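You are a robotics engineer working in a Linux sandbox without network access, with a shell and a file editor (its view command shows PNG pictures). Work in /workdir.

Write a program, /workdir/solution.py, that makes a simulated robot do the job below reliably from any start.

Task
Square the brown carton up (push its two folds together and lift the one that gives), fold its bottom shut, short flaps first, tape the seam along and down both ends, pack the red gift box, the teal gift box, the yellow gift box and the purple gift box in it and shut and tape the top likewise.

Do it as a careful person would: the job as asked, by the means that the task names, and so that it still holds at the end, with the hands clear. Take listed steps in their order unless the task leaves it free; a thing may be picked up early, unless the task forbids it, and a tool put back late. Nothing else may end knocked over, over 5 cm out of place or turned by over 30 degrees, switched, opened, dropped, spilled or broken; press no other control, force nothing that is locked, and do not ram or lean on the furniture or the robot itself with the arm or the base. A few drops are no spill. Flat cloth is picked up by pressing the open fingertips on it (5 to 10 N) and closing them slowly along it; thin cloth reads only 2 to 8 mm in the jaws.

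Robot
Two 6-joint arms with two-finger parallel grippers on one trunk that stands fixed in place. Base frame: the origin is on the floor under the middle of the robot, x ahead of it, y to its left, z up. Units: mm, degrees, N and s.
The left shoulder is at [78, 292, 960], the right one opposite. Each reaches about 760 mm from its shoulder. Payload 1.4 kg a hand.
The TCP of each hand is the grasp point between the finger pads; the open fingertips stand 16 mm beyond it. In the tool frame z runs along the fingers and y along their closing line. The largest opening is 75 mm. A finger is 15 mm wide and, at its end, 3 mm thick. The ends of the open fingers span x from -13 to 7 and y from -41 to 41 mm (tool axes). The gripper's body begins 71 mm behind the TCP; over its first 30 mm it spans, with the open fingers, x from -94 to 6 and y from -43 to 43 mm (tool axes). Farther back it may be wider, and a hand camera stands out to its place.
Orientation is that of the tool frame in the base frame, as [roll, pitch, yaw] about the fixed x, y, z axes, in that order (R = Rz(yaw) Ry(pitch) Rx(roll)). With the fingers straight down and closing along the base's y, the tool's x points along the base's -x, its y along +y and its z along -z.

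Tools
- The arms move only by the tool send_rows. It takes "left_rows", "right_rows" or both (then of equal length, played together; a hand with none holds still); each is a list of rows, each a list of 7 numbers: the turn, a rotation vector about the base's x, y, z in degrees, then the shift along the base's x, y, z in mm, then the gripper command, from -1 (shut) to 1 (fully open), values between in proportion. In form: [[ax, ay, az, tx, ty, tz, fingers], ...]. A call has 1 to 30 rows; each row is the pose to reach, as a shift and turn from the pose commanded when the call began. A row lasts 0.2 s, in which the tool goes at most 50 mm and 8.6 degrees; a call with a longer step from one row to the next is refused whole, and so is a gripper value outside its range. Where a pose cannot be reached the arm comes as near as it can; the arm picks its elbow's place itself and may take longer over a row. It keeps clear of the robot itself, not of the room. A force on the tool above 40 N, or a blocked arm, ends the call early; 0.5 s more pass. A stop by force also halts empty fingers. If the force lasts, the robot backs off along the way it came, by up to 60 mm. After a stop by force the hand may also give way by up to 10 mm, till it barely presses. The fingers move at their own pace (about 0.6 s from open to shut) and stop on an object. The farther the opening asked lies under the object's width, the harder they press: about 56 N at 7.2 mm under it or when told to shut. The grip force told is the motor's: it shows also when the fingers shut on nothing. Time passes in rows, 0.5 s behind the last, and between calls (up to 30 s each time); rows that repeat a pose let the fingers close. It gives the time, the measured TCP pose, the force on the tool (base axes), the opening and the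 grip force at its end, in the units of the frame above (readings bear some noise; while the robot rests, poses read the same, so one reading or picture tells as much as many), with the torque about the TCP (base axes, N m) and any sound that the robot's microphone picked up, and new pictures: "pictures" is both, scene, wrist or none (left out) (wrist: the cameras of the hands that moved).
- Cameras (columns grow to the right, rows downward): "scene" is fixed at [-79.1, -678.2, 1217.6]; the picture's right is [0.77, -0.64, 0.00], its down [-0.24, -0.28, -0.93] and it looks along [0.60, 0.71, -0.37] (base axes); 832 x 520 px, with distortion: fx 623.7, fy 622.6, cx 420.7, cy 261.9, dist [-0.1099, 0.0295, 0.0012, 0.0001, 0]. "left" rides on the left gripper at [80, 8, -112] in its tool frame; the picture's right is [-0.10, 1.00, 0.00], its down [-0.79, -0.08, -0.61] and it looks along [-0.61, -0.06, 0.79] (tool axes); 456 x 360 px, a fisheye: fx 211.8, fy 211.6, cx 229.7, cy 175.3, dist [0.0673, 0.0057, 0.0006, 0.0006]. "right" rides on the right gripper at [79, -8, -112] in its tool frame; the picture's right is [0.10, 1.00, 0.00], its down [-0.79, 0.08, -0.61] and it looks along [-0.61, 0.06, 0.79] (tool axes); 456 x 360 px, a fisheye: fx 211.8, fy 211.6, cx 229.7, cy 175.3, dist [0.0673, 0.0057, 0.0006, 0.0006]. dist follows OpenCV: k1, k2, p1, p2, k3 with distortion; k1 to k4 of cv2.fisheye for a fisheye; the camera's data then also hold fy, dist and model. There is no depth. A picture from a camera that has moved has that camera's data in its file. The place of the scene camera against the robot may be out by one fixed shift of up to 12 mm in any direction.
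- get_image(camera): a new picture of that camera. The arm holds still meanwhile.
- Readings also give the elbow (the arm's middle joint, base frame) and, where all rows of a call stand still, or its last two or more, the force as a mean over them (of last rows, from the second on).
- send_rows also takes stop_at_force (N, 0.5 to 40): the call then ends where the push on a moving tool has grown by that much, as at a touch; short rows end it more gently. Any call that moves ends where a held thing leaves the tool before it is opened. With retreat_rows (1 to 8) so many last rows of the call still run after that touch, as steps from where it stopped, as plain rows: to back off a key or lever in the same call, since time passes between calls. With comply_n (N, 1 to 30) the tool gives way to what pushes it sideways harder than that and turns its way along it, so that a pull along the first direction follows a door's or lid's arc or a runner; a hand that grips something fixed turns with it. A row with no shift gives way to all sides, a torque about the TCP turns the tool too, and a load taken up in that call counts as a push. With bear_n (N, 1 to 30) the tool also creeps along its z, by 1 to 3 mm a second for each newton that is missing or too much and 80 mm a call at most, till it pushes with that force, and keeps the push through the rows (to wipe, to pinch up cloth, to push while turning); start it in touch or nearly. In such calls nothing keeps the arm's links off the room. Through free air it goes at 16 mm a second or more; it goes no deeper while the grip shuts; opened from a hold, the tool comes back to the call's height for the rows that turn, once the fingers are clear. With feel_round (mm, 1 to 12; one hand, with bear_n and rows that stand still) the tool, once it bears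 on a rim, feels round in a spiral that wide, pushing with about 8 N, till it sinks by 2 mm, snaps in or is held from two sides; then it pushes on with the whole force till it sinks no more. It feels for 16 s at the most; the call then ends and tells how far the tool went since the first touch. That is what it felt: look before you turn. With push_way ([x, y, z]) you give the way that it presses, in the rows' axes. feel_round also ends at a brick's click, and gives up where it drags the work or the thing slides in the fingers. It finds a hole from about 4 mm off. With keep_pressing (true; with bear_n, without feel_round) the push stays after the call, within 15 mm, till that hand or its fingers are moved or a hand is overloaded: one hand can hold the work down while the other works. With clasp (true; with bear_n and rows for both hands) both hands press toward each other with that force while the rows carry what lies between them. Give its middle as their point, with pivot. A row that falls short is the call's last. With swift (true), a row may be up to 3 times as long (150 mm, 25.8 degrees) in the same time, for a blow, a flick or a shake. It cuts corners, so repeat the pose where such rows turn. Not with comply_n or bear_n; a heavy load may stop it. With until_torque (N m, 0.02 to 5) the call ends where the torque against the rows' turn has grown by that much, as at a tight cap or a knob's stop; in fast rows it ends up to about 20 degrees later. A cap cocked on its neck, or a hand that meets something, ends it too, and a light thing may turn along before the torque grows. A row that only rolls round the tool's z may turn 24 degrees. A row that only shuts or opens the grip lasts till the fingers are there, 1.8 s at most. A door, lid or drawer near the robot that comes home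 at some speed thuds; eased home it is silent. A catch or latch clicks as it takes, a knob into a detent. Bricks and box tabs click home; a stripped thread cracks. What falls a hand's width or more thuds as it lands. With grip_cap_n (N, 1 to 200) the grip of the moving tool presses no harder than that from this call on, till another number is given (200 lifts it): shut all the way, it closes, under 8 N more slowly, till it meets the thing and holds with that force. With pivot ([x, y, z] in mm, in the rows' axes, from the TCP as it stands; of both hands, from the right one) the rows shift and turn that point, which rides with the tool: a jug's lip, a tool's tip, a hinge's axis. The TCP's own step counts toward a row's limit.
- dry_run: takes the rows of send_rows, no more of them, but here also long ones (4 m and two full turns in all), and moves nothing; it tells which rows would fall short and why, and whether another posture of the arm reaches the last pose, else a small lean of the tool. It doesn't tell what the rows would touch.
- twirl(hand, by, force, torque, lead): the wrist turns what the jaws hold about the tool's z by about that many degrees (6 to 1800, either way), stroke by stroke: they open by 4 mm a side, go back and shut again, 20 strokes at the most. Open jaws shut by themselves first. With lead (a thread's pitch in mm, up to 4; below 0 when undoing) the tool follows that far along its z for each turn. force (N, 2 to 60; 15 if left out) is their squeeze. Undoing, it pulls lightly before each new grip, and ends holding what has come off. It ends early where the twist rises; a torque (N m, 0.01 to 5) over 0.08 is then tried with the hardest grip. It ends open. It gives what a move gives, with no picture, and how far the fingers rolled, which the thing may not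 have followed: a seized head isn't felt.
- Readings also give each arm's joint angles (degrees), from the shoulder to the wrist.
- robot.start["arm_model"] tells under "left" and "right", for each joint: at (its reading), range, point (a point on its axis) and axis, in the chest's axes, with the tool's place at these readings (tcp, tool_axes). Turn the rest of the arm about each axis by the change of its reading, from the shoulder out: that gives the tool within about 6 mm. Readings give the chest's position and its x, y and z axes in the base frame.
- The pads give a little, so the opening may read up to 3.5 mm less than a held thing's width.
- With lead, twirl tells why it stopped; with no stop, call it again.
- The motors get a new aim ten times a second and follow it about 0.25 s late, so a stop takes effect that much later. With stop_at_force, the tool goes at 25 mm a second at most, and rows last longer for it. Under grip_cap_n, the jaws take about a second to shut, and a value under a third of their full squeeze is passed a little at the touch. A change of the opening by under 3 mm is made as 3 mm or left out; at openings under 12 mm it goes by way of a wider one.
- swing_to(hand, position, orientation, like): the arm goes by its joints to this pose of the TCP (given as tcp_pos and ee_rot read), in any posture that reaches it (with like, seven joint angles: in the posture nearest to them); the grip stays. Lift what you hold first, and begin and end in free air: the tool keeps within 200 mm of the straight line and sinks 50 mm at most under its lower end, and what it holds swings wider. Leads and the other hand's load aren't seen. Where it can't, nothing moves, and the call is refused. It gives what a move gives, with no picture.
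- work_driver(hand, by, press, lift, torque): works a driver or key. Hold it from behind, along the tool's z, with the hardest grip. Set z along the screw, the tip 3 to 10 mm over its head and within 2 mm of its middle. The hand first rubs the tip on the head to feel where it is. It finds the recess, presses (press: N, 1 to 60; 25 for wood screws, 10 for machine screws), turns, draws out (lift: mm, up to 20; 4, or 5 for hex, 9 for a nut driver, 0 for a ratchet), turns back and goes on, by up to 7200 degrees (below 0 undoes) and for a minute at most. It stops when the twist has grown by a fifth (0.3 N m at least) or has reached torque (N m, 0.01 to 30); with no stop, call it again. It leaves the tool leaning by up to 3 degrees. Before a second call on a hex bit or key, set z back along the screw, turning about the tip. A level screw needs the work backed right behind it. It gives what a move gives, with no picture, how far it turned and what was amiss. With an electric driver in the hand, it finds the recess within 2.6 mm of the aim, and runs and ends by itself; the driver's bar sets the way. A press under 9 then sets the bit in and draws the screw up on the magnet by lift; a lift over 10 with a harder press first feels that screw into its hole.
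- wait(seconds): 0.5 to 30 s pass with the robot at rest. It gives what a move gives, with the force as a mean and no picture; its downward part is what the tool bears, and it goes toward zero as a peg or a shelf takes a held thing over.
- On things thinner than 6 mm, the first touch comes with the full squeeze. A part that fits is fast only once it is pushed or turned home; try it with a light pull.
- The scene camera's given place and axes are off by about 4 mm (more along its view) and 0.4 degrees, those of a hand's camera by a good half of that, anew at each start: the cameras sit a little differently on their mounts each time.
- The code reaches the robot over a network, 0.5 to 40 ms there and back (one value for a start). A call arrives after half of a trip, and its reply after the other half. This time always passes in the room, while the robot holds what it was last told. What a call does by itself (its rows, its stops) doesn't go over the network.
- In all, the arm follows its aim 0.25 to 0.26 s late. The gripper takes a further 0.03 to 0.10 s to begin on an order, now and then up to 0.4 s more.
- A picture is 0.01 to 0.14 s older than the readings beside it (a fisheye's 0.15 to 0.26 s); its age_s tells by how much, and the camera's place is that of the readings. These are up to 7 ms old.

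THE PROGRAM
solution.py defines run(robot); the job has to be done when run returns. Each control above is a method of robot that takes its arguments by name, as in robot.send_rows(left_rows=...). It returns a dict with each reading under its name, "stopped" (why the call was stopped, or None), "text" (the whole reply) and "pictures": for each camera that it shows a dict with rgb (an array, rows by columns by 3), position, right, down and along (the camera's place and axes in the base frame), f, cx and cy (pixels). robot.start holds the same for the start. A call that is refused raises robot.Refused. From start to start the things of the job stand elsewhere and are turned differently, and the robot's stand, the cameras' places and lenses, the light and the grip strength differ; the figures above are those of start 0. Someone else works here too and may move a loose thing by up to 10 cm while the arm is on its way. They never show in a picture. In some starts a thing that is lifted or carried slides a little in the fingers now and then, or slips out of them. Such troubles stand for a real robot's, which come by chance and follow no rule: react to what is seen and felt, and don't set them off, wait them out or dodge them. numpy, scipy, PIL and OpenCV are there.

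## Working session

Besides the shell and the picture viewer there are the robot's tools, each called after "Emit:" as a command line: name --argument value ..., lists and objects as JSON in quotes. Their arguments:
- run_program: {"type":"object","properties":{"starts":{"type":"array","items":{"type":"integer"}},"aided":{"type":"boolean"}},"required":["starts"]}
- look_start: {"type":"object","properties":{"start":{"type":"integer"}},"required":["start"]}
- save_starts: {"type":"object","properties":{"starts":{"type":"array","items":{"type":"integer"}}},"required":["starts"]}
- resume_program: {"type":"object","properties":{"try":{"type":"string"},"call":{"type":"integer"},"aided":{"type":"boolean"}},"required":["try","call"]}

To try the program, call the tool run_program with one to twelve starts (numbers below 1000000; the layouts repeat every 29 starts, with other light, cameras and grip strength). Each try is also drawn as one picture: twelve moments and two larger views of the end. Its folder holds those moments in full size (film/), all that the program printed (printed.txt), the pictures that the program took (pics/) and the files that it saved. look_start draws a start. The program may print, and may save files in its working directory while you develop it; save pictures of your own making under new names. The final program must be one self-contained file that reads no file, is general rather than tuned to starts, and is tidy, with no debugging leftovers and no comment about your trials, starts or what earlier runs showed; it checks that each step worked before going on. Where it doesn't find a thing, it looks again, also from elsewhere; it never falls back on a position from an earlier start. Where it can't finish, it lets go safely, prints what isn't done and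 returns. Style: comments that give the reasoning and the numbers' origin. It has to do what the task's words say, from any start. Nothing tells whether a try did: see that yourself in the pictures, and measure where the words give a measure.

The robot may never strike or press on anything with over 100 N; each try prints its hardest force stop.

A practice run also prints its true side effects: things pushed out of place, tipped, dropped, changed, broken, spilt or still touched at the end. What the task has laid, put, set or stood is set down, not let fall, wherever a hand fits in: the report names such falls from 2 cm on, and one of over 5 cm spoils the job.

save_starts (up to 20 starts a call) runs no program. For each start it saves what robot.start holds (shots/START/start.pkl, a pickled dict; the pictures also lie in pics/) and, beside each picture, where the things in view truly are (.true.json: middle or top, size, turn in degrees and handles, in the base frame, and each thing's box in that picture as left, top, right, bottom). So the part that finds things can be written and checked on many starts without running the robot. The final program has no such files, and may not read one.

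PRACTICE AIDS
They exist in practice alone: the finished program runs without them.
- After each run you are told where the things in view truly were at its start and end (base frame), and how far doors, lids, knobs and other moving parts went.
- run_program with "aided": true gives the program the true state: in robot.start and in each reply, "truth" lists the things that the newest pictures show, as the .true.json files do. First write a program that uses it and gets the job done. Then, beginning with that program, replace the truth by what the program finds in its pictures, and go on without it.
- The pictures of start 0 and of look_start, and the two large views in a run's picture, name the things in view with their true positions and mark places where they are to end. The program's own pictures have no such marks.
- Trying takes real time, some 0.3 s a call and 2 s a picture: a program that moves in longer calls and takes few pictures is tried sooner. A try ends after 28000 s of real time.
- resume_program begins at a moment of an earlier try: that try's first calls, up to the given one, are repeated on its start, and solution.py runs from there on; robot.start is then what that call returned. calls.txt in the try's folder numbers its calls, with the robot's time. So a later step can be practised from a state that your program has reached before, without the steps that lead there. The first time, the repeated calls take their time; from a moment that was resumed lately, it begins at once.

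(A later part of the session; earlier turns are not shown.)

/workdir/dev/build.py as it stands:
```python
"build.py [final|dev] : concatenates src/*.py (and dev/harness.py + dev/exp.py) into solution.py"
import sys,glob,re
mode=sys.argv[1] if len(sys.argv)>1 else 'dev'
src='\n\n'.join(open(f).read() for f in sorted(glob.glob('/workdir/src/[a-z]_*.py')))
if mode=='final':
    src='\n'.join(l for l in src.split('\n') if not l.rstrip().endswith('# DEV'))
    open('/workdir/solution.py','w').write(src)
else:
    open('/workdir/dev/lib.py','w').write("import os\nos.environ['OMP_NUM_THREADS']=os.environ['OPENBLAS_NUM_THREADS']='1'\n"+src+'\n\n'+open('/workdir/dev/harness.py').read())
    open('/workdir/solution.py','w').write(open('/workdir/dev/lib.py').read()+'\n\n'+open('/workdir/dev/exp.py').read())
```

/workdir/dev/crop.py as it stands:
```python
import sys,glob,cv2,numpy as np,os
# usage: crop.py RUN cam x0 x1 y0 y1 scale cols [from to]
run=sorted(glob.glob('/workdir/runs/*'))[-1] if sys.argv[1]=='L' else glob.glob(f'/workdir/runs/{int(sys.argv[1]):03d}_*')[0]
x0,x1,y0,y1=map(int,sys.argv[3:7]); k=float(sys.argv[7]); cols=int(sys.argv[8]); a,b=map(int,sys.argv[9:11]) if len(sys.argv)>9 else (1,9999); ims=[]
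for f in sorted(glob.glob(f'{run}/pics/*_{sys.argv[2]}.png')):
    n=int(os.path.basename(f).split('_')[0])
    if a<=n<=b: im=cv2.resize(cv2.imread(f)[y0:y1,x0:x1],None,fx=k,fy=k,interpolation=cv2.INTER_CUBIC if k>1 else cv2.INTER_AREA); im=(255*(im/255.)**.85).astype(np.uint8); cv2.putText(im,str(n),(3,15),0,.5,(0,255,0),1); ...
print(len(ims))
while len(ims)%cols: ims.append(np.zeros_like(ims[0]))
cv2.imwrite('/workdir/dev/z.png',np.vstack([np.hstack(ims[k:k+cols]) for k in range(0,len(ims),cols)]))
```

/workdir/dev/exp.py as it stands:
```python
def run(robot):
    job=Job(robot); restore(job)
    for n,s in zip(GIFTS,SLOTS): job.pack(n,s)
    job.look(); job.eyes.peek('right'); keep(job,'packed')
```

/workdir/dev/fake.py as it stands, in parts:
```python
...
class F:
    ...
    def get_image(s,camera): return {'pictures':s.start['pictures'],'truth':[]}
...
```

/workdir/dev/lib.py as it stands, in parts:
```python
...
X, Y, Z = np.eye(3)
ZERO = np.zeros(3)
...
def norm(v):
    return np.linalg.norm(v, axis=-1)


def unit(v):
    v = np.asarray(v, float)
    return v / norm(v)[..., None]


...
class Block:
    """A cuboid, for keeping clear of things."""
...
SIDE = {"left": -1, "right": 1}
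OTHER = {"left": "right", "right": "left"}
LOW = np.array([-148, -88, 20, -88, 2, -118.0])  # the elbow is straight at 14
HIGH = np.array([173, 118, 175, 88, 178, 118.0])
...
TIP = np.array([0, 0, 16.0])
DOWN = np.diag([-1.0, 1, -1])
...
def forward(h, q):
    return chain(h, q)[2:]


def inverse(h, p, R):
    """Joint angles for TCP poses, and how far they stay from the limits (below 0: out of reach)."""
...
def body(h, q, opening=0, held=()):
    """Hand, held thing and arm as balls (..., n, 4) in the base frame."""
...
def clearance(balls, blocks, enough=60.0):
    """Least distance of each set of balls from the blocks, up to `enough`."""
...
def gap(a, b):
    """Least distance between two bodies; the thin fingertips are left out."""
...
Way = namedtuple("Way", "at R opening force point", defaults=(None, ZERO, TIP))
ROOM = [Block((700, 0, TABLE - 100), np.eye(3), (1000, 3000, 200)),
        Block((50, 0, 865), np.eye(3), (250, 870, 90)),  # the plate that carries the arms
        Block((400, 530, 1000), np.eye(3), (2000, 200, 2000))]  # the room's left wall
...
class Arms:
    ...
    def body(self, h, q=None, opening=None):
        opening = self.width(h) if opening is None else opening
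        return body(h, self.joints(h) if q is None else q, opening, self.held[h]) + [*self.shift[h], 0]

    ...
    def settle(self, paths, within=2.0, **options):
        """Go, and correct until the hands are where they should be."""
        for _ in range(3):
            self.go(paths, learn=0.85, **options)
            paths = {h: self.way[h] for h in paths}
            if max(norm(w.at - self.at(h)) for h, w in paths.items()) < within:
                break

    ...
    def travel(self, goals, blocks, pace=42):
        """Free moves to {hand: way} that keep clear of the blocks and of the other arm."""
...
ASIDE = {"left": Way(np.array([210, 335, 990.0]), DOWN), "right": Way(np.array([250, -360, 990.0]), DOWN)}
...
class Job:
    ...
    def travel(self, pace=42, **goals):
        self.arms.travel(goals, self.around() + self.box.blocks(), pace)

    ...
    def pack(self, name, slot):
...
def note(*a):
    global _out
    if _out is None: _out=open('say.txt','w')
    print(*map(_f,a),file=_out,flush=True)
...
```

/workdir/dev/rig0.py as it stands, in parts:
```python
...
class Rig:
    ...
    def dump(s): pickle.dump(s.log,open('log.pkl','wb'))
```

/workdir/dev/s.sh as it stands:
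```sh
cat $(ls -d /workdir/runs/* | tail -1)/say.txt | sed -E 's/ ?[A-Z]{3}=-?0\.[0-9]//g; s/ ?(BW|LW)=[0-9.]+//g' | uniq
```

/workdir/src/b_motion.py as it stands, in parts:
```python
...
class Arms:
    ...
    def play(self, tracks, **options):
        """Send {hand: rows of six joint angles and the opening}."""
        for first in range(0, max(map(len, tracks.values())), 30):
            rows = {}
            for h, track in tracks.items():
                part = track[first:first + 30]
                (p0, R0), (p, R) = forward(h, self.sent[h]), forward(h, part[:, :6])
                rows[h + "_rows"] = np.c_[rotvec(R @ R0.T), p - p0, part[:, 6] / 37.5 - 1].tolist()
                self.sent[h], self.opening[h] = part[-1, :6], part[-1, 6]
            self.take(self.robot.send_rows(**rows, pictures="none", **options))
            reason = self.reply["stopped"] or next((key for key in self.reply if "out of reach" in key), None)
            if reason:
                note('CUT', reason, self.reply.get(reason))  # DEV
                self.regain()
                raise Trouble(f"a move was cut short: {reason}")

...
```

```bash
cd /workdir && sh dev/s.sh | sed -E 's/ ?(BBF|FBF|LBF|RBF)=[0-9]+//g'; python3 dev/crop.py L right 90 370 40 300 1.2 4
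```

```text
pack red 1.8 74.8 36.0 -10.9 5.1
transfer 7.1 12.6 [305. -10. 740.] 24.0
travel {'left': (489, 39), 'right': (518, 54)}
234 515s l(-155,172,47) e(-3,0,2) F(0,0,-1) o75 r(44,-277,151) e(1,1,0) F(0,0,0) o75  
235 516s l(-152,175,21) e(0,3,4) F(0,0,-1) o75  
236 517s l(-153,172,17) e(-1,0,0) F(0,0,-1) o75  
237 518s l(-152,171,-25) e(1,-1,0) F(0,0,-1) o75  
238 520s l(-152,170,-27) e(1,-2,-2) F(0,0,0) o51  
gift 51.0
239 522s l(-155,170,60) e(-2,-2,-10) F(0,0,2) o51  
travel {'left': (536, 27)}
240 528s l(-201,-17,62) e(-2,3,0) F(0,0,0) o51  
241 529s l(-199,-19,-13) e(0,1,2) F(1,0,-1) o51  
242 531s l(-198,-19,-32) e(1,1,3) F(1,0,-3) o51  
243 533s l(-199,-19,-34) e(0,0,2) F(1,0,-2) o75  
244 534s l(-201,-20,22) e(-2,0,-5) F(0,0,2) o75  
pack red 1.8 1.8 0.0 8.2 12.6
travel {'left': (543, 27), 'right': (699, 12)}
245 540s l(-528,117,150) e(2,0,-1) F(0,0,1) o75 r(-203,-20,40) e(-3,-1,3) F(0,0,-1) o75  
246 542s r(-202,-19,13) e(-3,1,3) F(0,0,-1) o75  
247 542s r(-200,-20,10) e(-1,-1,0) F(0,0,-1) o75  
248 544s r(-200,-20,-7) e(0,0,25) F(0,1,-13) o75  
249 545s r(-201,-21,-10) e(-2,-1,23) F(0,1,-22) o75  
250 546s r(-202,-22,-13) e(-2,-2,20) F(0,2,-30) o75  
251 548s r(-218,-20,-18) e(-19,-1,15) F(2,2,-35) o35  
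gift 34.6
252 550s r(-195,-10,1) e(4,10,-61) F(0,0,0) o0  
travel {'right': (385, 25)}
253 555s r(-64,12,182) e(0,3,-1) F(0,0,1) o0  
254 556s  
255 557s r(-64,9,184) e(0,0,0) F(0,0,1) o0  
      (442,-156,792)y-52 RW=89 t90
257 560s r(-73,17,78) e(0,-2,4) F(0,0,-1) o0  
258 561s r(-75,23,35) e(1,0,1) F(0,0,-2) o0  
      (442,-156,792)y-52 RW=89 t90
260 563s r(-76,23,-15) e(0,0,0) F(0,0,-1) o0  
261 564s r(-76,23,-24) e(0,0,0) F(0,1,-2) o0  
262 566s r(-76,24,-24) e(0,1,0) F(0,0,-1) o66  
      (442,-156,792)y-52 RW=89 t90
264 568s r(-65,11,111) e(-1,1,-7) F(0,-1,2) o66  
      (442,-156,792)y-52 RW=89 t90
pack teal 1.8 957.8 48.0 -6.0 -10.2
transfer 7.0 9.8 [305. -10. 740.] 0.0
travel {'left': (544, 26), 'right': (438, 30)}
266 573s l(-229,237,48) e(-2,-2,2) F(0,0,-1) o75 r(44,-277,150) e(0,1,-1) F(0,0,1) o66  
267 574s l(-225,239,22) e(2,0,5) F(0,0,-2) o75  
268 575s l(-228,237,17) e(0,-1,0) F(0,0,-1) o75  
269 576s l(-227,239,-23) e(0,1,1) F(0,0,-2) o75  
270 578s l(-227,239,-27) e(0,0,-2) F(0,0,-1) o52  
gift 52.5
271 580s l(-229,237,58) e(-2,-2,-12) F(0,0,2) o52  
travel {'left': (398, 20)}
272 583s l(-200,-19,62) e(-1,0,-1) F(0,0,0) o52  
273 585s l(-195,-22,39) e(4,-2,53) F(7,-3,-23) o53  
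274 588s l(-179,-33,-26) e(20,-14,9) F(3,0,-20) o52 stopped in row 9 (left hand): the force on the tool passed its limit at 40 N (the readings are from after the stop); the commanded pose is now the measured one 
CUT stopped in row 9 (left hand): the force on the tool passed its limit at 40 N (the readings are from after the stop); the commanded pose is now the measured one None
275 588s l(-179,-34,-26) e(0,-1,0) F(0,0,0) o52 r(44,-277,166) e(0,0,0) F(0,0,0) o66  
276 589s  
4
```

View /workdir/dev/z.png

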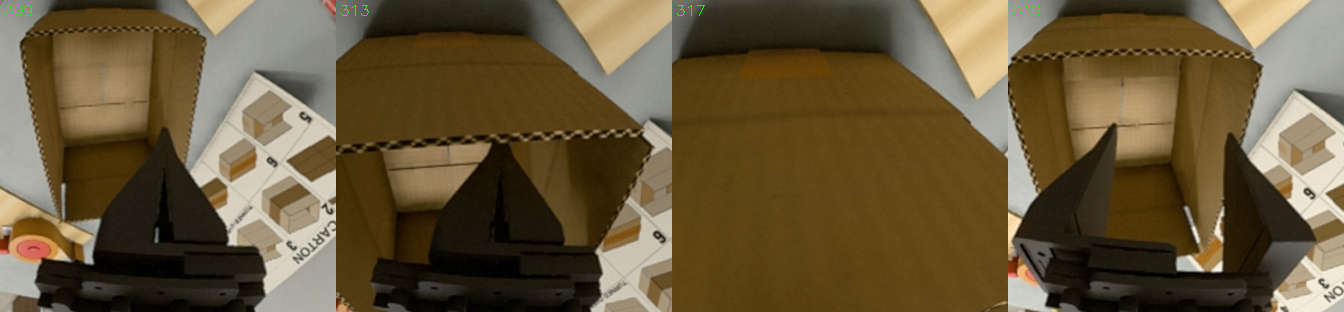

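```bash
cd /workdir
cat dev/base.py | head -60; cat dev/calfit.py | head -70; python3 - <<'E'
import json,pickle
s=pickle.load(open('/workdir/shots/20/start.pkl','rb'))
print(s.keys()); print({k:v for k,v in s['pictures']['left'].items() if k!='rgb'}); print({k:v for k,v in s['pictures']['scene'].items() if k!='rgb'})
import glob
for f in sorted(glob.glob('/workdir/shots/20/pics/*.true.json')):
    d=json.load(open(f)); print(f, [t['name'] for t in (d if isinstance(d,list) else d.get('things',d))])
E
```

```text
import numpy as np, cv2, json, pickle
from scipy.spatial.transform import Rotation as Rot
def Rx(a): a=np.radians(a); c,s=np.cos(a),np.sin(a); return np.array([[1,0,0],[0,c,-s],[0,s,c]])
def Ry(a): a=np.radians(a); c,s=np.cos(a),np.sin(a); return np.array([[c,0,s],[0,1,0],[-s,0,c]])
def Rz(a): a=np.radians(a); c,s=np.cos(a),np.sin(a); return np.array([[c,-s,0],[s,c,0],[0,0,1]])
def rpy(e): return Rz(e[2])@Ry(e[1])@Rx(e[0])
def camR(c):
    R=np.array([c['right'],c['down'],c['along']],float).T
    u,_,v=np.linalg.svd(R); return u@v
def project(c,P,R=None,p=None):
    R=camR(c) if R is None else R; p=np.array(c['position']) if p is None else p
    X=(np.asarray(P,float)-p)@R; d=c['dist']
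    if c['model']=='fisheye':
        r=np.hypot(X[...,0],X[...,1])+1e-9; t=np.arctan2(r,X[...,2]); t2=t*t
        s=t*(1+t2*(d[0]+t2*(d[1]+t2*(d[2]+t2*d[3]))))/r
        x,y=X[...,0]*s,X[...,1]*s
    else:
        a,b=X[...,0]/X[...,2],X[...,1]/X[...,2]; r2=a*a+b*b; k=1+r2*(d[0]+r2*(d[1]+r2*d[4]))
        x=a*k+2*d[2]*a*b+d[3]*(r2+2*a*a); y=b*k+d[2]*(r2+2*b*b)+2*d[3]*a*b
    return np.stack([c['f']*x+c['cx'],c['fy']*y+c['cy']],-1)
def rays(c,uv,R=None):
    R=camR(c) if R is None else R
    uv=np.asarray(uv,float); x=(uv[...,0]-c['cx'])/c['f']; y=(uv[...,1]-c['cy'])/c['fy']; d=c['dist']
    if c['model']=='fisheye':
        td=np.hypot(x,y)+1e-9; t=td.copy()
        for _ in range(12):
            t2=t*t; t=td/(1+t2*(d[0]+t2*(d[1]+t2*(d[2]+t2*d[3]))))
        v=np.stack([x/td*np.sin(t),y/td*np.sin(t),np.cos(t)],-1)
    else:
        a,b=x.copy(),y.copy()
        for _ in range(10):
            r2=a*a+b*b; k=1+r2*(d[0]+r2*(d[1]+r2*d[4]))
            a,b=(x-2*d[2]*a*b-d[3]*(r2+2*a*a))/k,(y-d[2]*(r2+2*b*b)-2*d[3]*a*b)/k
        v=np.stack([a,b,np.ones_like(a)],-1); v/=np.linalg.norm(v,axis=-1,keepdims=True)
    return v@R.T
def on_plane(c,uv,z,R=None,p=None):
    p=np.array(c['position']) if p is None else p
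    v=rays(c,uv,R); return p+v*((z-p[2])/v[...,2])[...,None]
def ortho(c,z,x0,x1,y0,y1,s=1.0,img=None):
    "top view: image up = +x, left = +y"
    xs=np.arange(x1,x0,-1/s); ys=np.arange(y1,y0,-1/s)
    P=np.stack(np.broadcast_arrays(xs[:,None],ys[None,:],z),-1)
    uv=project(c,P).astype(np.float32)
    return cv2.remap(c['rgb'] if img is None else img,uv[...,0],uv[...,1],cv2.INTER_CUBIC)
def load_start(i):
    d=pickle.load(open(f'/workdir/shots/{i}/start.pkl','rb')); T={}
    for c in ['scene','left','right']:
        for t in json.load(open(f'/workdir/shots/{i}/pics/000_{c}.true.json'))['things']: T[t['name']]=t
    return d,T
def load_pic(path):
    c=json.load(open(path[:-4]+'.json')); c['rgb']=cv2.imread(path)[...,::-1].copy(); return c
def save(name,rgb): cv2.imwrite('/workdir/dev/'+name,np.ascontiguousarray(rgb[...,::-1]))
from kin import *
from scipy.optimize import least_squares
from scipy.ndimage import map_coordinates, gaussian_filter
np.set_printoptions(precision=2,suppress=True,linewidth=200)
# outline of the flat blank in the 'inside' frame (u,v,z), counter-clockwise
def zt(u): return 752.7 if u>40 else 747.3+(u+110)*5.3/150
OUT=[((-107,-82.2,743.5),(40,-82.2,743.5)),((46,-82.2,752.7),(257,-82.2,752.7)),((257,-82,750),(257,-7,750)),((260,-5,750),(260,95,750)),((257,97,750),(257,171,750)),
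     ((257,171.8,752.7),(43,171.8,752.7)),((37,167.6,752.5),(-107,167.6,747.5)),((-107,167,746),(-107,93,746)),((-110,90,745),(-110,0,745)),((-107,-5,746),(-107,-80,746))]
def samples(edges,step=8):
    P=[];D=[]
    for a,b in edges:
        a=np.array(a,float);b=np.array(b,float);L=np.linalg.norm(b-a);n=int(L/step)
        for f in (np.arange(n)+.5)/n: P.append(a+(b-a)*f);D.append((b-a)/L)
    return np.array(P),np.array(D)
def feat(rgb):
    f=cv2.GaussianBlur(rgb.astype(np.float32),(0,0),.7)
    return f[...,0]-f[...,2], f.sum(2)/3
def fit(c,P,D,R,p,verbose=False):
    F,V=feat(c['rgb']); Wn=np.cross(D,[0,0,1.])
    # coarse rotation search
    G=cv2.GaussianBlur(np.clip(F/(V+15),0,.6),(0,0),2); ok=cv2.GaussianBlur((V>55).astype(np.float32),(0,0),2)
    best=(-1e9,None)
    sm=lambda I,uv: map_coordinates(I,[uv[:,1],uv[:,0]],order=1,mode='constant')
    for a in np.arange(-8,8.1,1):
      for b in np.arange(-8,8.1,1):
        for g in (-4,-2,0,2,4):
            R2=R@ex([a,b,g]); ui=project(c,P-Wn*6,R2,p); uo=project(c,P+Wn*6,R2,p)
            sc=((sm(G,ui)-sm(G,uo))*sm(ok,uo)*sm(ok,ui)).sum()
            if sc>best[0]: best=(sc,R2)
    R=best[1]
    for w in (8,5,3,3):
        uv=project(c,P,R,p); t=project(c,P+D,R,p)-uv; t/=np.linalg.norm(t,axis=1)[:,None]; n=np.c_[t[:,1],-t[:,0]]
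        n*=np.sign(((project(c,P+Wn,R,p)-uv)*n).sum(1))[:,None]
        k=np.arange(-w-3,w+3.1,.25); Q=uv[:,None]+n[:,None]*k[None,:,None]
        f=map_coordinates(F,[Q[...,1],Q[...,0]],order=1); v=map_coordinates(V,[Q[...,1],Q[...,0]],order=1)
        gr=f[:,8:-16]-f[:,16:-8]; j=gr.argmax(1); i=np.arange(len(j))
        good=(gr[i,j]>15)&(j>0)&(j<gr.shape[1]-1)&(v[i,j]>60)&(v[i,j+24]>50)
        m=uv+n*k[j+12][:,None]
        res=lambda x:((project(c,P[good],R@ex(x[:3]),p+x[3:]*5)-m[good])*n[good]).sum(1)
        r=least_squares(lambda x:np.r_[res(x),x[3:]*.02],np.zeros(6),loss='cauchy',f_scale=.5)
        e=res(r.x); R=R@ex(r.x[:3]); p=p+r.x[3:]*5
    return R,p,(P[good],m[good],n[good],e)
if __name__=='__main__':
    import sys
    log=pickle.load(open(sys.argv[1]+'/log.pkl','rb'))
    t=[t for t in log[0]['truth'] if t['name']=='brown carton inside'][0]
    T={t['name']:np.array(t.get('pivot',t.get('centre',t.get('top')))) for r in log for t in r.get('truth',[])}
    d=T['brown carton back bottom flap']-T['brown carton front bottom flap']+T['brown carton back wall']-T['brown carton left wall']+T['brown carton right bottom flap']-T['brown carton left bottom flap']
    yaw=np.degrees(np.arctan2(d[1],d[0])); print(yaw)
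    P,D=samples(OUT); P=P@Rz(yaw).T+[*t['top'][:2],0]; D=D@Rz(yaw).T
    out=[];ims=[]
    for r in log[1:]:
        for h,c in r['pictures'].items():
            R,p,obs=fit(c,P,D,camR(c),np.array(c['position']))
            Rt,pt=rpy(r[h+'_ee_rot']),np.array(r[h+'_tcp_pos']); dR=R@camR(c).T
            print(h,joints(r,h),'rot',rv(dR),'cam',p-c['position'],'tcp',p+dR@(pt-c['position'])-pt,len(obs[3]),np.median(abs(obs[3])).round(2))
            out.append((h,joints(r,h),{k:v for k,v in c.items() if k!='rgb'},obs,Rt,pt))
            im=c['rgb'].copy()
            for u in project(c,P,R,p): cv2.circle(im,tuple(np.round(u).astype(int)),1,(0,255,0),-1)
            ims.append(im)
    pickle.dump(out,open(sys.argv[1]+'/obs.pkl','wb'))
    save('z.png',np.vstack([np.hstack(ims[k:k+4]) for k in (0,8,20)]))
dict_keys(['stopped', 'text', 'clock', 'left_tcp_pos', 'left_ee_rot', 'left_ft_force', 'left_torque', 'left_opening', 'left_grip_force', 'left_joint angles', 'left_elbow', 'right_tcp_pos', 'right_ee_rot', 'right_ft_force', 'right_torque', 'right_opening', 'right_grip_force', 'right_joint angles', 'right_elbow', 'chest position', 'chest axes', 'pictures', 'arm_model'])
{'position': array([ 180.2,   94.6, 1129.1]), 'right': array([0.0976, 0.9952, 0.0036]), 'down': array([ 0.7843, -0.0791,  0.6153]), 'along': array([ 0.6127, -0.0573, -0.7883]), 'f': 211.8, 'cx': 229.7, 'cy': 175.3, 'fy': 211.6, 'dist': array([0.0673, 0.0057, 0.0006, 0.0006]), 'model': 'fisheye', 'age_s': 0.198}
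{'position': array([  68.1, -846.8, 1102.9]), 'right': array([ 0.8666, -0.4989,  0.    ]), 'down': array([-0.1389, -0.2412, -0.9605]), 'along': array([ 0.4792,  0.8324, -0.2783]), 'f': 600.8, 'cx': 420.7, 'cy': 261.9, 'fy': 599.7, 'dist': array([-1.099e-01,  2.950e-02,  1.200e-03,  1.000e-04,  0.000e+00]), 'model': 'radial', 'age_s': 0.114}
/workdir/shots/20/pics/000_left.true.json ['red gift box', 'brown carton inside', 'teal gift box', 'yellow gift box', 'purple gift box', 'brown carton left bottom flap', 'brown carton front bottom flap', 'brown carton left wall', 'brown carton back bottom flap', 'brown carton back wall', 'brown carton right bottom flap', 'brown carton left top flap', 'brown carton front top flap', 'brown carton right wall', 'gift board', 'brown carton back top flap']
/workdir/shots/20/pics/000_right.true.json ['red gift box', 'brown carton inside', 'teal gift box', 'yellow gift box', 'purple gift box', 'brown carton left bottom flap', 'brown carton front bottom flap', 'brown carton left wall', 'brown carton back bottom flap', 'brown carton back wall', 'brown carton right bottom flap', 'brown carton left top flap', 'brown carton front top flap', 'brown carton right wall', 'gift board', 'brown carton back top flap']
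/workdir/shots/20/pics/000_scene.true.json ['red gift box', 'brown carton inside', 'teal gift box', 'yellow gift box', 'purple gift box', 'brown carton left bottom flap', 'brown carton front bottom flap', 'brown carton left wall', 'brown carton back bottom flap', 'brown carton back wall', 'brown carton right bottom flap', 'brown carton left top flap', 'brown carton front top flap', 'brown carton right wall', 'gift board', 'brown carton back top flap']
```

```bash
cd /workdir && cat > dev/wide.py <<'E'
from lib import *
rng=np.random.default_rng(1)
CAM={h:np.array([80,-8*SIDE[h],-112.]) for h in SIDE}; LOOK=unit([-.61,0,.79])
SAFE=ROOM+[Block((700,0,740),np.eye(3),(1000,3000,200)),Block((800,-130,860),np.eye(3),(330,700,260))]
out={}
for h in SIDE:
    q=rng.uniform(LOW+8,HIGH-8,(1500000,6)); q[:,0]=rng.uniform(-35,65,len(q)); q[:,1]=rng.uniform(-20,75,len(q)); q[:,2]=rng.uniform(25,130,len(q))
    p,R=forward(h,q); c=p+R@CAM[h]; d=R@LOOK; hit=c+d*((745-c[:,2])/d[:,2])[:,None]; t=p+R@TIP
    ok=(d[:,2]<-.45)&(norm(hit[:,:2]-[490,-90 if h=='left' else -170])<170)&(t[:,2]>870)&(t[:,2]<1040)&(t[:,0]>250)&(c[:,2]>930)
    q=q[ok]; b=body(h,q,75); other=body(OTHER[h],inverse(OTHER[h],ASIDE[OTHER[h]].at-DOWN@TIP,DOWN)[0],75)
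    q=q[(clearance(b,SAFE)>25)]; q=q[:3000]; q=q[gap(body(h,q,75),other)>50]; print(len(q),q.min(0),q.max(0))
    z=(q-q.mean(0))/q.std(0); sel=[0]
    for _ in range(17): sel.append(np.min([norm(z-z[i]) for i in sel],0).argmax())
    order=[sel[0]]; rest=sel[1:]
    while rest: k=min(rest,key=lambda i:abs(q[i]-q[order[-1]]).max()); order.append(k); rest.remove(k)
    out[h]=q[order].round().astype(int).tolist(); print(out[h])
open('exp.py','w').write(f'''VIEWS={out}
SAFE=ROOM+[Block((700,0,740),np.eye(3),(1000,3000,200)),Block((800,-130,860),np.eye(3),(330,700,260))]
def run(robot):
    job=Job(robot); a=job.arms; log=[dict(robot.start)]
    for h in SIDE:
        for k,q in enumerate(VIEWS[h]):
            g={{h:Way(*forward(h,np.array(q,float)),75,point=ZERO)}}
            if k==0: g[OTHER[h]]=ASIDE[OTHER[h]]
            try: a.travel(g,SAFE)
            except Trouble as e: note(e); continue
            r=robot.get_image(camera=h); log.append(dict(a.reply,hand=h,pictures=r['pictures'],truth=r.get('truth'),sent=a.sent[h]))
    pickle.dump(log,open('log.pkl','wb'))
''')
E
cd dev && python3 wide.py && cd .. && python3 dev/build.py
```

```text
2990 [ -11.   -19.8   25.1  -25.3   10.3 -109.8] [ 65.   71.4 130.   80.  167.2 110. ]
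[[30, 17, 83, 55, 72, 104], [43, -16, 129, 26, 72, 101], [63, 29, 107, -8, 109, 108], [8, 25, 124, -25, 32, 104], [-2, 39, 91, 25, 17, 99], [-8, -6, 129, 34, 25, 82], [63, 43, 65, 79, 102, 16], [15, -13, 104, 78, 90, -38], [59, -18, 124, 50, 118, -30], [12, -14, 127, 21, 89, -105], [23, 27, 87, 29, 85, -105], [21, 37, 56, 79, 84, -107], [59, 22, 97, 50, 148, -105], [62, 71, 29, 71, 160, -98], [63, 20, 129, -25, 151, -102], [-9, 25, 124, 77, 19, -15], [-6, 62, 51, 77, 15, 70], [45, 68, 25, 59, 73, 87]]
3000 [ -34.9  -19.7   32.2   -7.4   10.2 -109.9] [ 65.   70.6 130.   80.  168.8 110. ]
[[14, 25, 102, 41, 52, 97], [-20, 20, 130, 2, 15, 98], [-32, 44, 95, 23, 10, 104], [-35, 41, 74, 66, 24, 109], [14, 52, 50, 78, 71, 102], [61, 29, 66, 78, 110, 107], [51, -15, 129, 44, 115, 105], [23, -6, 96, 79, 74, 28], [-20, 31, 119, 79, 16, 0], [-23, 39, 64, 76, 72, -80], [-34, -11, 114, 64, 69, -109], [17, -1, 115, 39, 128, -99], [45, 42, 84, 36, 159, -99], [65, 35, 72, 79, 135, -95], [41, 71, 32, 79, 157, -89], [62, -3, 127, 79, 155, -61], [29, 13, 128, -7, 124, -110], [-25, -17, 129, 62, 35, 98]]
```

Emit:
run_program --starts '[20,4,18]' --aided true

```text
start 20: the program ran to its end; ended at 107 s after 74 calls; force stops 0; side effects: none; picture: runs/065_start20/film.png
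truly, at the start (base frame, mm): red gift box middle [485.0, 70.0, 786.0], turned 89.0 degrees; brown carton inside top [358.0, -156.0, 818.0], turned -84.0 degrees; teal gift box middle [492.0, 170.0, 786.0], turned 82.0 degrees; yellow gift box middle [385.0, 77.0, 786.0], turned 84.0 degrees; purple gift box middle [393.0, 177.0, 786.0], turned 91.0 degrees; brown carton left bottom flap middle [314.0, -126.0, 748.0], turned to 0.0 degrees (shut 90.0, open 0.0); brown carton front bottom flap middle [314.0, -161.0, 742.0], turned to 0.0 degrees (shut 90.0, open 0.0); brown carton left wall middle [399.0, -117.0, 748.0], turned to 2.0 degrees (shut 90.0, open 0.0); brown carton back bottom flap middle [331.0, -310.0, 751.0], turned to 0.0 degrees (shut 90.0, open 0.0); brown carton back wall middle [419.0, -301.0, 751.0], turned to 178.0 degrees (shut 90.0, open 0.0); brown carton right bottom flap middle [338.0, -345.0, 744.0], turned to -0.0 degrees (shut 90.0, open 0.0); brown carton left top flap middle [483.0, -107.0, 748.0], turned to 0.0 degrees (shut 90.0, open 0.0); brown carton front top flap middle [491.0, -142.0, 742.0], turned to 0.0 degrees (shut 90.0, open 0.0); brown carton right wall middle [423.0, -336.0, 744.0], turned to 2.0 degrees (shut 90.0, open 0.0); gift board middle [439.0, 123.0, 744.0], turned 86.0 degrees; brown carton back top flap middle [507.0, -291.0, 751.0], turned to 0.0 degrees (shut 90.0, open 0.0)
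truly, at the end (base frame, mm): red gift box middle [485.0, 70.0, 786.0], turned 89.0 degrees; brown carton inside top [358.0, -156.0, 818.0], turned -84.0 degrees; teal gift box middle [492.0, 170.0, 786.0], turned 82.0 degrees; yellow gift box middle [385.0, 77.0, 786.0], turned 84.0 degrees; purple gift box middle [393.0, 177.0, 786.0], turned 91.0 degrees; brown carton back bottom flap middle [331.0, -310.0, 751.0], turned to 0.0 degrees (shut 90.0, open 0.0); brown carton front bottom flap middle [314.0, -161.0, 742.0], turned to 0.0 degrees (shut 90.0, open 0.0); brown carton back wall middle [419.0, -301.0, 751.0], turned to 178.0 degrees (shut 90.0, open 0.0); brown carton left bottom flap middle [314.0, -126.0, 748.0], turned to 0.0 degrees (shut 90.0, open 0.0); brown carton right bottom flap middle [338.0, -345.0, 744.0], turned to -0.0 degrees (shut 90.0, open 0.0); brown carton left wall middle [399.0, -117.0, 748.0], turned to 2.0 degrees (shut 90.0, open 0.0); brown carton right wall middle [423.0, -336.0, 744.0], turned to 2.0 degrees (shut 90.0, open 0.0); brown carton back top flap middle [507.0, -291.0, 751.0], turned to 0.0 degrees (shut 90.0, open 0.0); brown carton front top flap middle [491.0, -142.0, 742.0], turned to 0.0 degrees (shut 90.0, open 0.0); brown carton left top flap middle [483.0, -107.0, 748.0], turned to 0.0 degrees (shut 90.0, open 0.0); brown carton right top flap middle [507.0, -326.0, 744.0], turned to -0.0 degrees (shut 90.0, open 0.0)
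truly, parts that move: brown carton left bottom flap turns from 90 (shut) to 0 (open) degrees: 0 at the start, 0 to 0 on the way, 0 at the end; brown carton front bottom flap turns from 90 (shut) to 0 (open) degrees: 0 at the start, 0 to 0 on the way, 0 at the end; brown carton left wall turns from 90 (shut) to 0 (open) degrees: 2 at the start, 2 to 2 on the way, 2 at the end; brown carton back bottom flap turns from 90 (shut) to 0 (open) degrees: 0 at the start, 0 to 0 on the way, 0 at the end; brown carton back wall turns from 90 (shut) to 0 (open) degrees: 178 at the start, 178 to 178 on the way, 178 at the end; brown carton right bottom flap turns from 90 (shut) to 0 (open) degrees: -0 at the start, -0 to -0 on the way, -0 at the end; brown carton left top flap turns from 90 (shut) to 0 (open) degrees: 0 at the start, 0 to 0 on the way, 0 at the end; brown carton front top flap turns from 90 (shut) to 0 (open) degrees: 0 at the start, 0 to 0 on the way, 0 at the end

start 4: the program crashed; ended at 1 s after 1 calls; force stops 0; side effects: none; picture: runs/065_start4/film.png
truly, at the start (base frame, mm): red gift box middle [628.0, 74.0, 786.0], turned 102.0 degrees; brown carton inside top [488.0, -131.0, 818.0], turned -92.0 degrees; teal gift box middle [612.0, 173.0, 786.0], turned 95.0 degrees; yellow gift box middle [529.0, 58.0, 786.0], turned 97.0 degrees; purple gift box middle [513.0, 156.0, 786.0], turned 104.0 degrees; brown carton left bottom flap middle [450.0, -94.0, 748.0], turned to 0.0 degrees (shut 90.0, open 0.0); brown carton front bottom flap middle [444.0, -129.0, 742.0], turned to 0.0 degrees (shut 90.0, open 0.0); gift board middle [570.0, 115.0, 744.0], turned 99.0 degrees; brown carton back bottom flap middle [438.0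, -279.0, 751.0], turned to 0.0 degrees (shut 90.0, open 0.0); brown carton left wall middle [534.0, -98.0, 748.0], turned to 2.0 degrees (shut 90.0, open 0.0); brown carton right bottom flap middle [440.0, -314.0, 744.0], turned to -0.0 degrees (shut 90.0, open 0.0); brown carton back wall middle [527.0, -283.0, 751.0], turned to 178.0 degrees (shut 90.0, open 0.0); brown carton left top flap middle [619.0, -101.0, 748.0], turned to 0.0 degrees (shut 90.0, open 0.0); brown carton right wall middle [525.0, -318.0, 744.0], turned to 2.0 degrees (shut 90.0, open 0.0)
truly, at the end (base frame, mm): red gift box middle [628.0, 74.0, 786.0], turned 102.0 degrees; brown carton inside top [488.0, -131.0, 818.0], turned -92.0 degrees; teal gift box middle [612.0, 173.0, 786.0], turned 95.0 degrees; yellow gift box middle [529.0, 58.0, 786.0], turned 97.0 degrees; purple gift box middle [513.0, 156.0, 786.0], turned 104.0 degrees; brown carton left bottom flap middle [450.0, -94.0, 748.0], turned to 0.0 degrees (shut 90.0, open 0.0); brown carton front bottom flap middle [444.0, -129.0, 742.0], turned to 0.0 degrees (shut 90.0, open 0.0); gift board middle [570.0, 115.0, 744.0], turned 99.0 degrees; brown carton back bottom flap middle [438.0, -279.0, 751.0], turned to 0.0 degrees (shut 90.0, open 0.0); brown carton left wall middle [534.0, -98.0, 748.0], turned to 2.0 degrees (shut 90.0, open 0.0); brown carton right bottom flap middle [440.0, -314.0, 744.0], turned to -0.0 degrees (shut 90.0, open 0.0); brown carton back wall middle [527.0, -283.0, 751.0], turned to 178.0 degrees (shut 90.0, open 0.0); brown carton left top flap middle [619.0, -101.0, 748.0], turned to 0.0 degrees (shut 90.0, open 0.0); brown carton right wall middle [525.0, -318.0, 744.0], turned to 2.0 degrees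 (shut 90.0, open 0.0)
truly, parts that move: brown carton left bottom flap turns from 90 (shut) to 0 (open) degrees: 0 at the start, 0 to 0 on the way, 0 at the end; brown carton front bottom flap turns from 90 (shut) to 0 (open) degrees: 0 at the start, 0 to 0 on the way, 0 at the end; brown carton back bottom flap turns from 90 (shut) to 0 (open) degrees: 0 at the start, 0 to 0 on the way, 0 at the end; brown carton left wall turns from 90 (shut) to 0 (open) degrees: 2 at the start, 2 to 2 on the way, 2 at the end; brown carton right bottom flap turns from 90 (shut) to 0 (open) degrees: -0 at the start, -0 to -0 on the way, -0 at the end; brown carton back wall turns from 90 (shut) to 0 (open) degrees: 178 at the start, 178 to 178 on the way, 178 at the end; brown carton left top flap turns from 90 (shut) to 0 (open) degrees: 0 at the start, 0 to 0 on the way, 0 at the end; brown carton right wall turns from 90 (shut) to 0 (open) degrees: 2 at the start, 2 to 2 on the way, 2 at the end
Traceback (most recent call last):
  File "solution.py", line 1408, in run
    try: a.travel(g,SAFE)
         ~~~~~~~~^^^^^^^^
  File "solution.py", line 501, in travel
    return self.play(both)
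           ~~~~~~~~~^^^^^^
  File "solution.py", line 373, in play
    self.take(self.robot.send_rows(**rows, pictures="none", **options))
              ~~~~~~~~~~~~~~~~~~~~^^^^^^^^^^^^^^^^^^^^^^^^^^^^^^^^^^^^
Refused: 1.0026666666666664 is not a number from -1 to 1

start 18: the program ran to its end; ended at 108 s after 74 calls; force stops 0; side effects: none; picture: runs/065_start18/film.png
truly, at the start (base frame, mm): red gift box middle [557.0, 249.0, 786.0], turned -100.0 degrees; brown carton inside top [468.0, -95.0, 818.0], turned -83.0 degrees; teal gift box middle [534.0, 152.0, 786.0], turned -107.0 degrees; yellow gift box middle [654.0, 226.0, 786.0], turned -105.0 degrees; purple gift box middle [631.0, 128.0, 786.0], turned -98.0 degrees; brown carton left bottom flap middle [424.0, -65.0, 748.0], turned to 0.0 degrees (shut 90.0, open 0.0); brown carton front bottom flap middle [424.0, -100.0, 742.0], turned to 0.0 degrees (shut 90.0, open 0.0); brown carton back bottom flap middle [441.0, -249.0, 751.0], turned to 0.0 degrees (shut 90.0, open 0.0); brown carton left wall middle [508.0, -55.0, 748.0], turned to 2.0 degrees (shut 90.0, open 0.0); brown carton right bottom flap middle [449.0, -283.0, 744.0], turned to -0.0 degrees (shut 90.0, open 0.0); brown carton back wall middle [529.0, -239.0, 751.0], turned to 178.0 degrees (shut 90.0, open 0.0); brown carton right wall middle [533.0, -274.0, 744.0], turned to 2.0 degrees (shut 90.0, open 0.0); brown carton left top flap middle [593.0, -45.0, 748.0], turned to 0.0 degrees (shut 90.0, open 0.0); brown carton front top flap middle [600.0, -80.0, 742.0], turned to 0.0 degrees (shut 90.0, open 0.0); brown carton back top flap middle [617.0, -229.0, 751.0], turned to 0.0 degrees (shut 90.0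, open 0.0); gift board middle [594.0, 189.0, 744.0], turned -103.0 degrees
truly, at the end (base frame, mm): red gift box middle [557.0, 249.0, 786.0], turned -100.0 degrees; brown carton inside top [468.0, -95.0, 818.0], turned -83.0 degrees; teal gift box middle [534.0, 152.0, 786.0], turned -107.0 degrees; yellow gift box middle [654.0, 226.0, 786.0], turned -105.0 degrees; purple gift box middle [631.0, 128.0, 786.0], turned -98.0 degrees; brown carton back bottom flap middle [441.0, -249.0, 751.0], turned to 0.0 degrees (shut 90.0, open 0.0); brown carton right bottom flap middle [449.0, -283.0, 744.0], turned to -0.0 degrees (shut 90.0, open 0.0); brown carton front bottom flap middle [424.0, -100.0, 742.0], turned to 0.0 degrees (shut 90.0, open 0.0); brown carton back wall middle [529.0, -239.0, 751.0], turned to 178.0 degrees (shut 90.0, open 0.0); brown carton left bottom flap middle [424.0, -65.0, 748.0], turned to 0.0 degrees (shut 90.0, open 0.0); brown carton right wall middle [533.0, -274.0, 744.0], turned to 2.0 degrees (shut 90.0, open 0.0); brown carton left wall middle [508.0, -55.0, 748.0], turned to 2.0 degrees (shut 90.0, open 0.0); brown carton back top flap middle [617.0, -229.0, 751.0], turned to 0.0 degrees (shut 90.0, open 0.0); brown carton right top flap middle [618.0, -264.0, 744.0], turned to -0.0 degrees (shut 90.0, open 0.0); brown carton front top flap middle [600.0, -80.0, 742.0], turned to 0.0 degrees (shut 90.0, open 0.0); brown carton left top flap middle [593.0, -45.0, 748.0], turned to 0.0 degrees (shut 90.0, open 0.0)
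truly, parts that move: brown carton left bottom flap turns from 90 (shut) to 0 (open) degrees: 0 at the start, 0 to 0 on the way, 0 at the end; brown carton front bottom flap turns from 90 (shut) to 0 (open) degrees: 0 at the start, 0 to 0 on the way, 0 at the end; brown carton back bottom flap turns from 90 (shut) to 0 (open) degrees: 0 at the start, 0 to 0 on the way, 0 at the end; brown carton left wall turns from 90 (shut) to 0 (open) degrees: 2 at the start, 2 to 2 on the way, 2 at the end; brown carton right bottom flap turns from 90 (shut) to 0 (open) degrees: -0 at the start, -0 to -0 on the way, -0 at the end; brown carton back wall turns from 90 (shut) to 0 (open) degrees: 178 at the start, 178 to 178 on the way, 178 at the end; brown carton right wall turns from 90 (shut) to 0 (open) degrees: 2 at the start, 2 to 2 on the way, 2 at the end; brown carton left top flap turns from 90 (shut) to 0 (open) degrees: 0 at the start, 0 to 0 on the way, 0 at the end
```

```bash
cd /workdir && sed -i 's|part\[:, 6\] / 37.5 - 1\]|np.clip(part[:, 6] / 37.5 - 1, -1, 1)]|' src/b_motion.py && python3 dev/build.py && python3 - <<'E'
import pickle,numpy as np,cv2
L=pickle.load(open('/workdir/runs/065_start18/log.pkl','rb'))
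print(len(L)); print({t['name'] for r in L for t in r['truth'] if 'carton' not in t['name']})
for r in L:
    for t in r['truth']:
        if 'carton' not in t['name'] and 'gift box' not in t['name']: X=globals().setdefault('S',{}); X[t['name']]=t
for t in S.values(): print(t)
ims=[r['pictures'][r['hand']]['rgb'] for r in L[1::3]]
cv2.imwrite('/workdir/dev/z.png',np.vstack([np.hstack(ims[k:k+4]) for k in (0,4,8)])[...,::-1])
E
```

```text
37
{'gift board', 'teal gift box', 'purple gift box', 'yellow gift box', 'red tape gun', 'red gift box', 'tape board'}
{'name': 'gift board', 'centre': [594.0, 189.0, 744.0], 'size': [200.0, 200.0, 8.0], 'yaw': -103.0, 'tilt': 0, 'foot_top_z': [740.0, 748.0]}
{'name': 'red tape gun', 'centre': [630.0, -431.0, 777.0], 'size': [307.0, 125.0, 58.0], 'yaw': 13.0, 'tilt': 0, 'foot_top_z': [748.0, 806.0], 'handles': [[542.0, -468.0, 777.0]]}
{'name': 'tape board', 'centre': [632.0, -435.0, 744.0], 'size': [160.0, 330.0, 8.0], 'yaw': -77.0, 'tilt': 0, 'foot_top_z': [740.0, 748.0]}
```

View /workdir/dev/z.png

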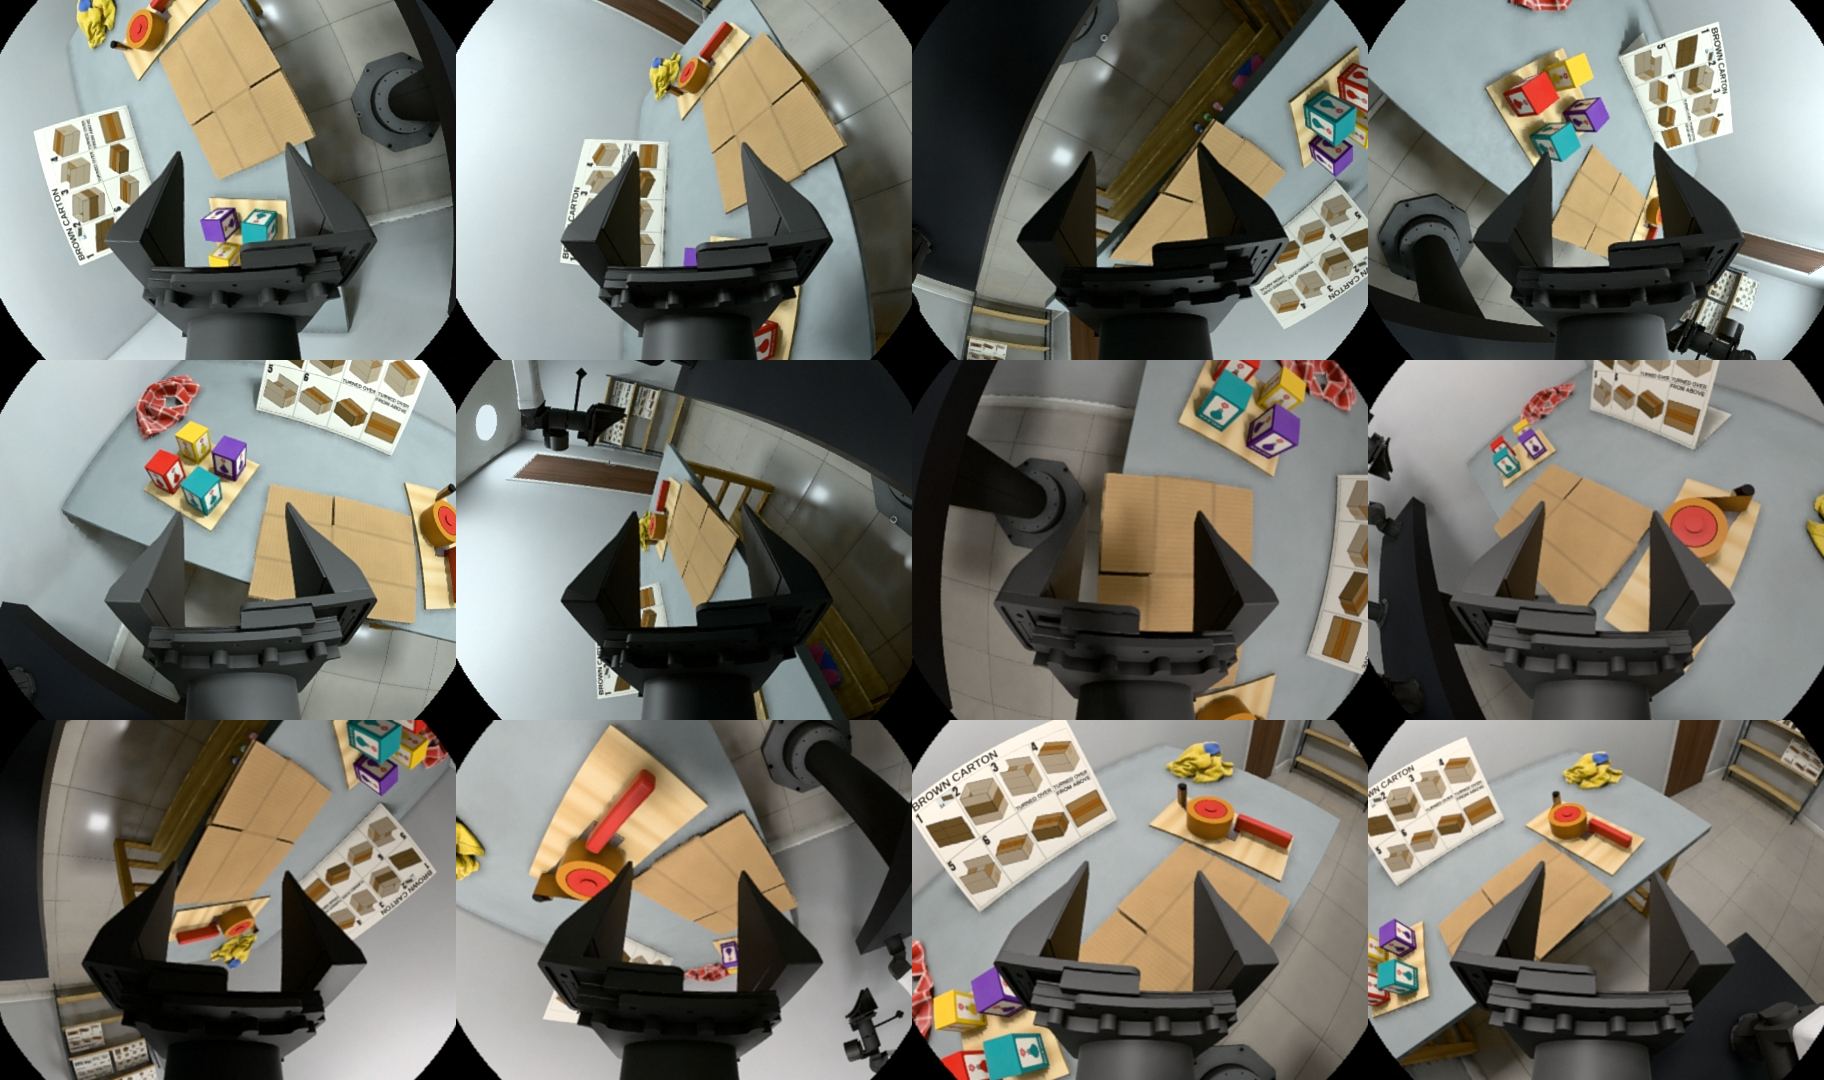

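Emit:
run_program --starts '[4]' --aided true

```text
start 4: the program ran to its end; ended at 107 s after 74 calls; force stops 0; side effects: none; picture: runs/066_start4/film.png
truly, at the start (base frame, mm): red gift box middle [628.0, 74.0, 786.0], turned 102.0 degrees; brown carton inside top [488.0, -131.0, 818.0], turned -92.0 degrees; teal gift box middle [612.0, 173.0, 786.0], turned 95.0 degrees; yellow gift box middle [529.0, 58.0, 786.0], turned 97.0 degrees; purple gift box middle [513.0, 156.0, 786.0], turned 104.0 degrees; brown carton left bottom flap middle [450.0, -94.0, 748.0], turned to 0.0 degrees (shut 90.0, open 0.0); brown carton front bottom flap middle [444.0, -129.0, 742.0], turned to 0.0 degrees (shut 90.0, open 0.0); gift board middle [570.0, 115.0, 744.0], turned 99.0 degrees; brown carton back bottom flap middle [438.0, -279.0, 751.0], turned to 0.0 degrees (shut 90.0, open 0.0); brown carton left wall middle [534.0, -98.0, 748.0], turned to 2.0 degrees (shut 90.0, open 0.0); brown carton right bottom flap middle [440.0, -314.0, 744.0], turned to -0.0 degrees (shut 90.0, open 0.0); brown carton back wall middle [527.0, -283.0, 751.0], turned to 178.0 degrees (shut 90.0, open 0.0); brown carton left top flap middle [619.0, -101.0, 748.0], turned to 0.0 degrees (shut 90.0, open 0.0); brown carton right wall middle [525.0, -318.0, 744.0], turned to 2.0 degrees (shut 90.0, open 0.0)
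truly, at the end (base frame, mm): red gift box middle [628.0, 74.0, 786.0], turned 102.0 degrees; brown carton inside top [488.0, -131.0, 818.0], turned -92.0 degrees; teal gift box middle [612.0, 173.0, 786.0], turned 95.0 degrees; yellow gift box middle [529.0, 58.0, 786.0], turned 97.0 degrees; purple gift box middle [513.0, 156.0, 786.0], turned 104.0 degrees; brown carton back bottom flap middle [438.0, -279.0, 751.0], turned to 0.0 degrees (shut 90.0, open 0.0); brown carton right bottom flap middle [440.0, -314.0, 744.0], turned to -0.0 degrees (shut 90.0, open 0.0); brown carton front bottom flap middle [444.0, -129.0, 742.0], turned to 0.0 degrees (shut 90.0, open 0.0); brown carton left bottom flap middle [450.0, -94.0, 748.0], turned to 0.0 degrees (shut 90.0, open 0.0); brown carton back wall middle [527.0, -283.0, 751.0], turned to 178.0 degrees (shut 90.0, open 0.0); brown carton right wall middle [525.0, -318.0, 744.0], turned to 2.0 degrees (shut 90.0, open 0.0); brown carton left wall middle [534.0, -98.0, 748.0], turned to 2.0 degrees (shut 90.0, open 0.0); brown carton back top flap middle [615.0, -286.0, 751.0], turned to 0.0 degrees (shut 90.0, open 0.0); brown carton right top flap middle [610.0, -321.0, 744.0], turned to -0.0 degrees (shut 90.0, open 0.0)
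truly, parts that move: brown carton left bottom flap turns from 90 (shut) to 0 (open) degrees: 0 at the start, 0 to 0 on the way, 0 at the end; brown carton front bottom flap turns from 90 (shut) to 0 (open) degrees: 0 at the start, 0 to 0 on the way, 0 at the end; brown carton back bottom flap turns from 90 (shut) to 0 (open) degrees: 0 at the start, 0 to 0 on the way, 0 at the end; brown carton left wall turns from 90 (shut) to 0 (open) degrees: 2 at the start, 2 to 2 on the way, 2 at the end; brown carton right bottom flap turns from 90 (shut) to 0 (open) degrees: -0 at the start, -0 to -0 on the way, -0 at the end; brown carton back wall turns from 90 (shut) to 0 (open) degrees: 178 at the start, 178 to 178 on the way, 178 at the end; brown carton left top flap turns from 90 (shut) to 0 (open) degrees: 0 at the start, 0 to 0 on the way, 0 at the end; brown carton right wall turns from 90 (shut) to 0 (open) degrees: 2 at the start, 2 to 2 on the way, 2 at the end
```

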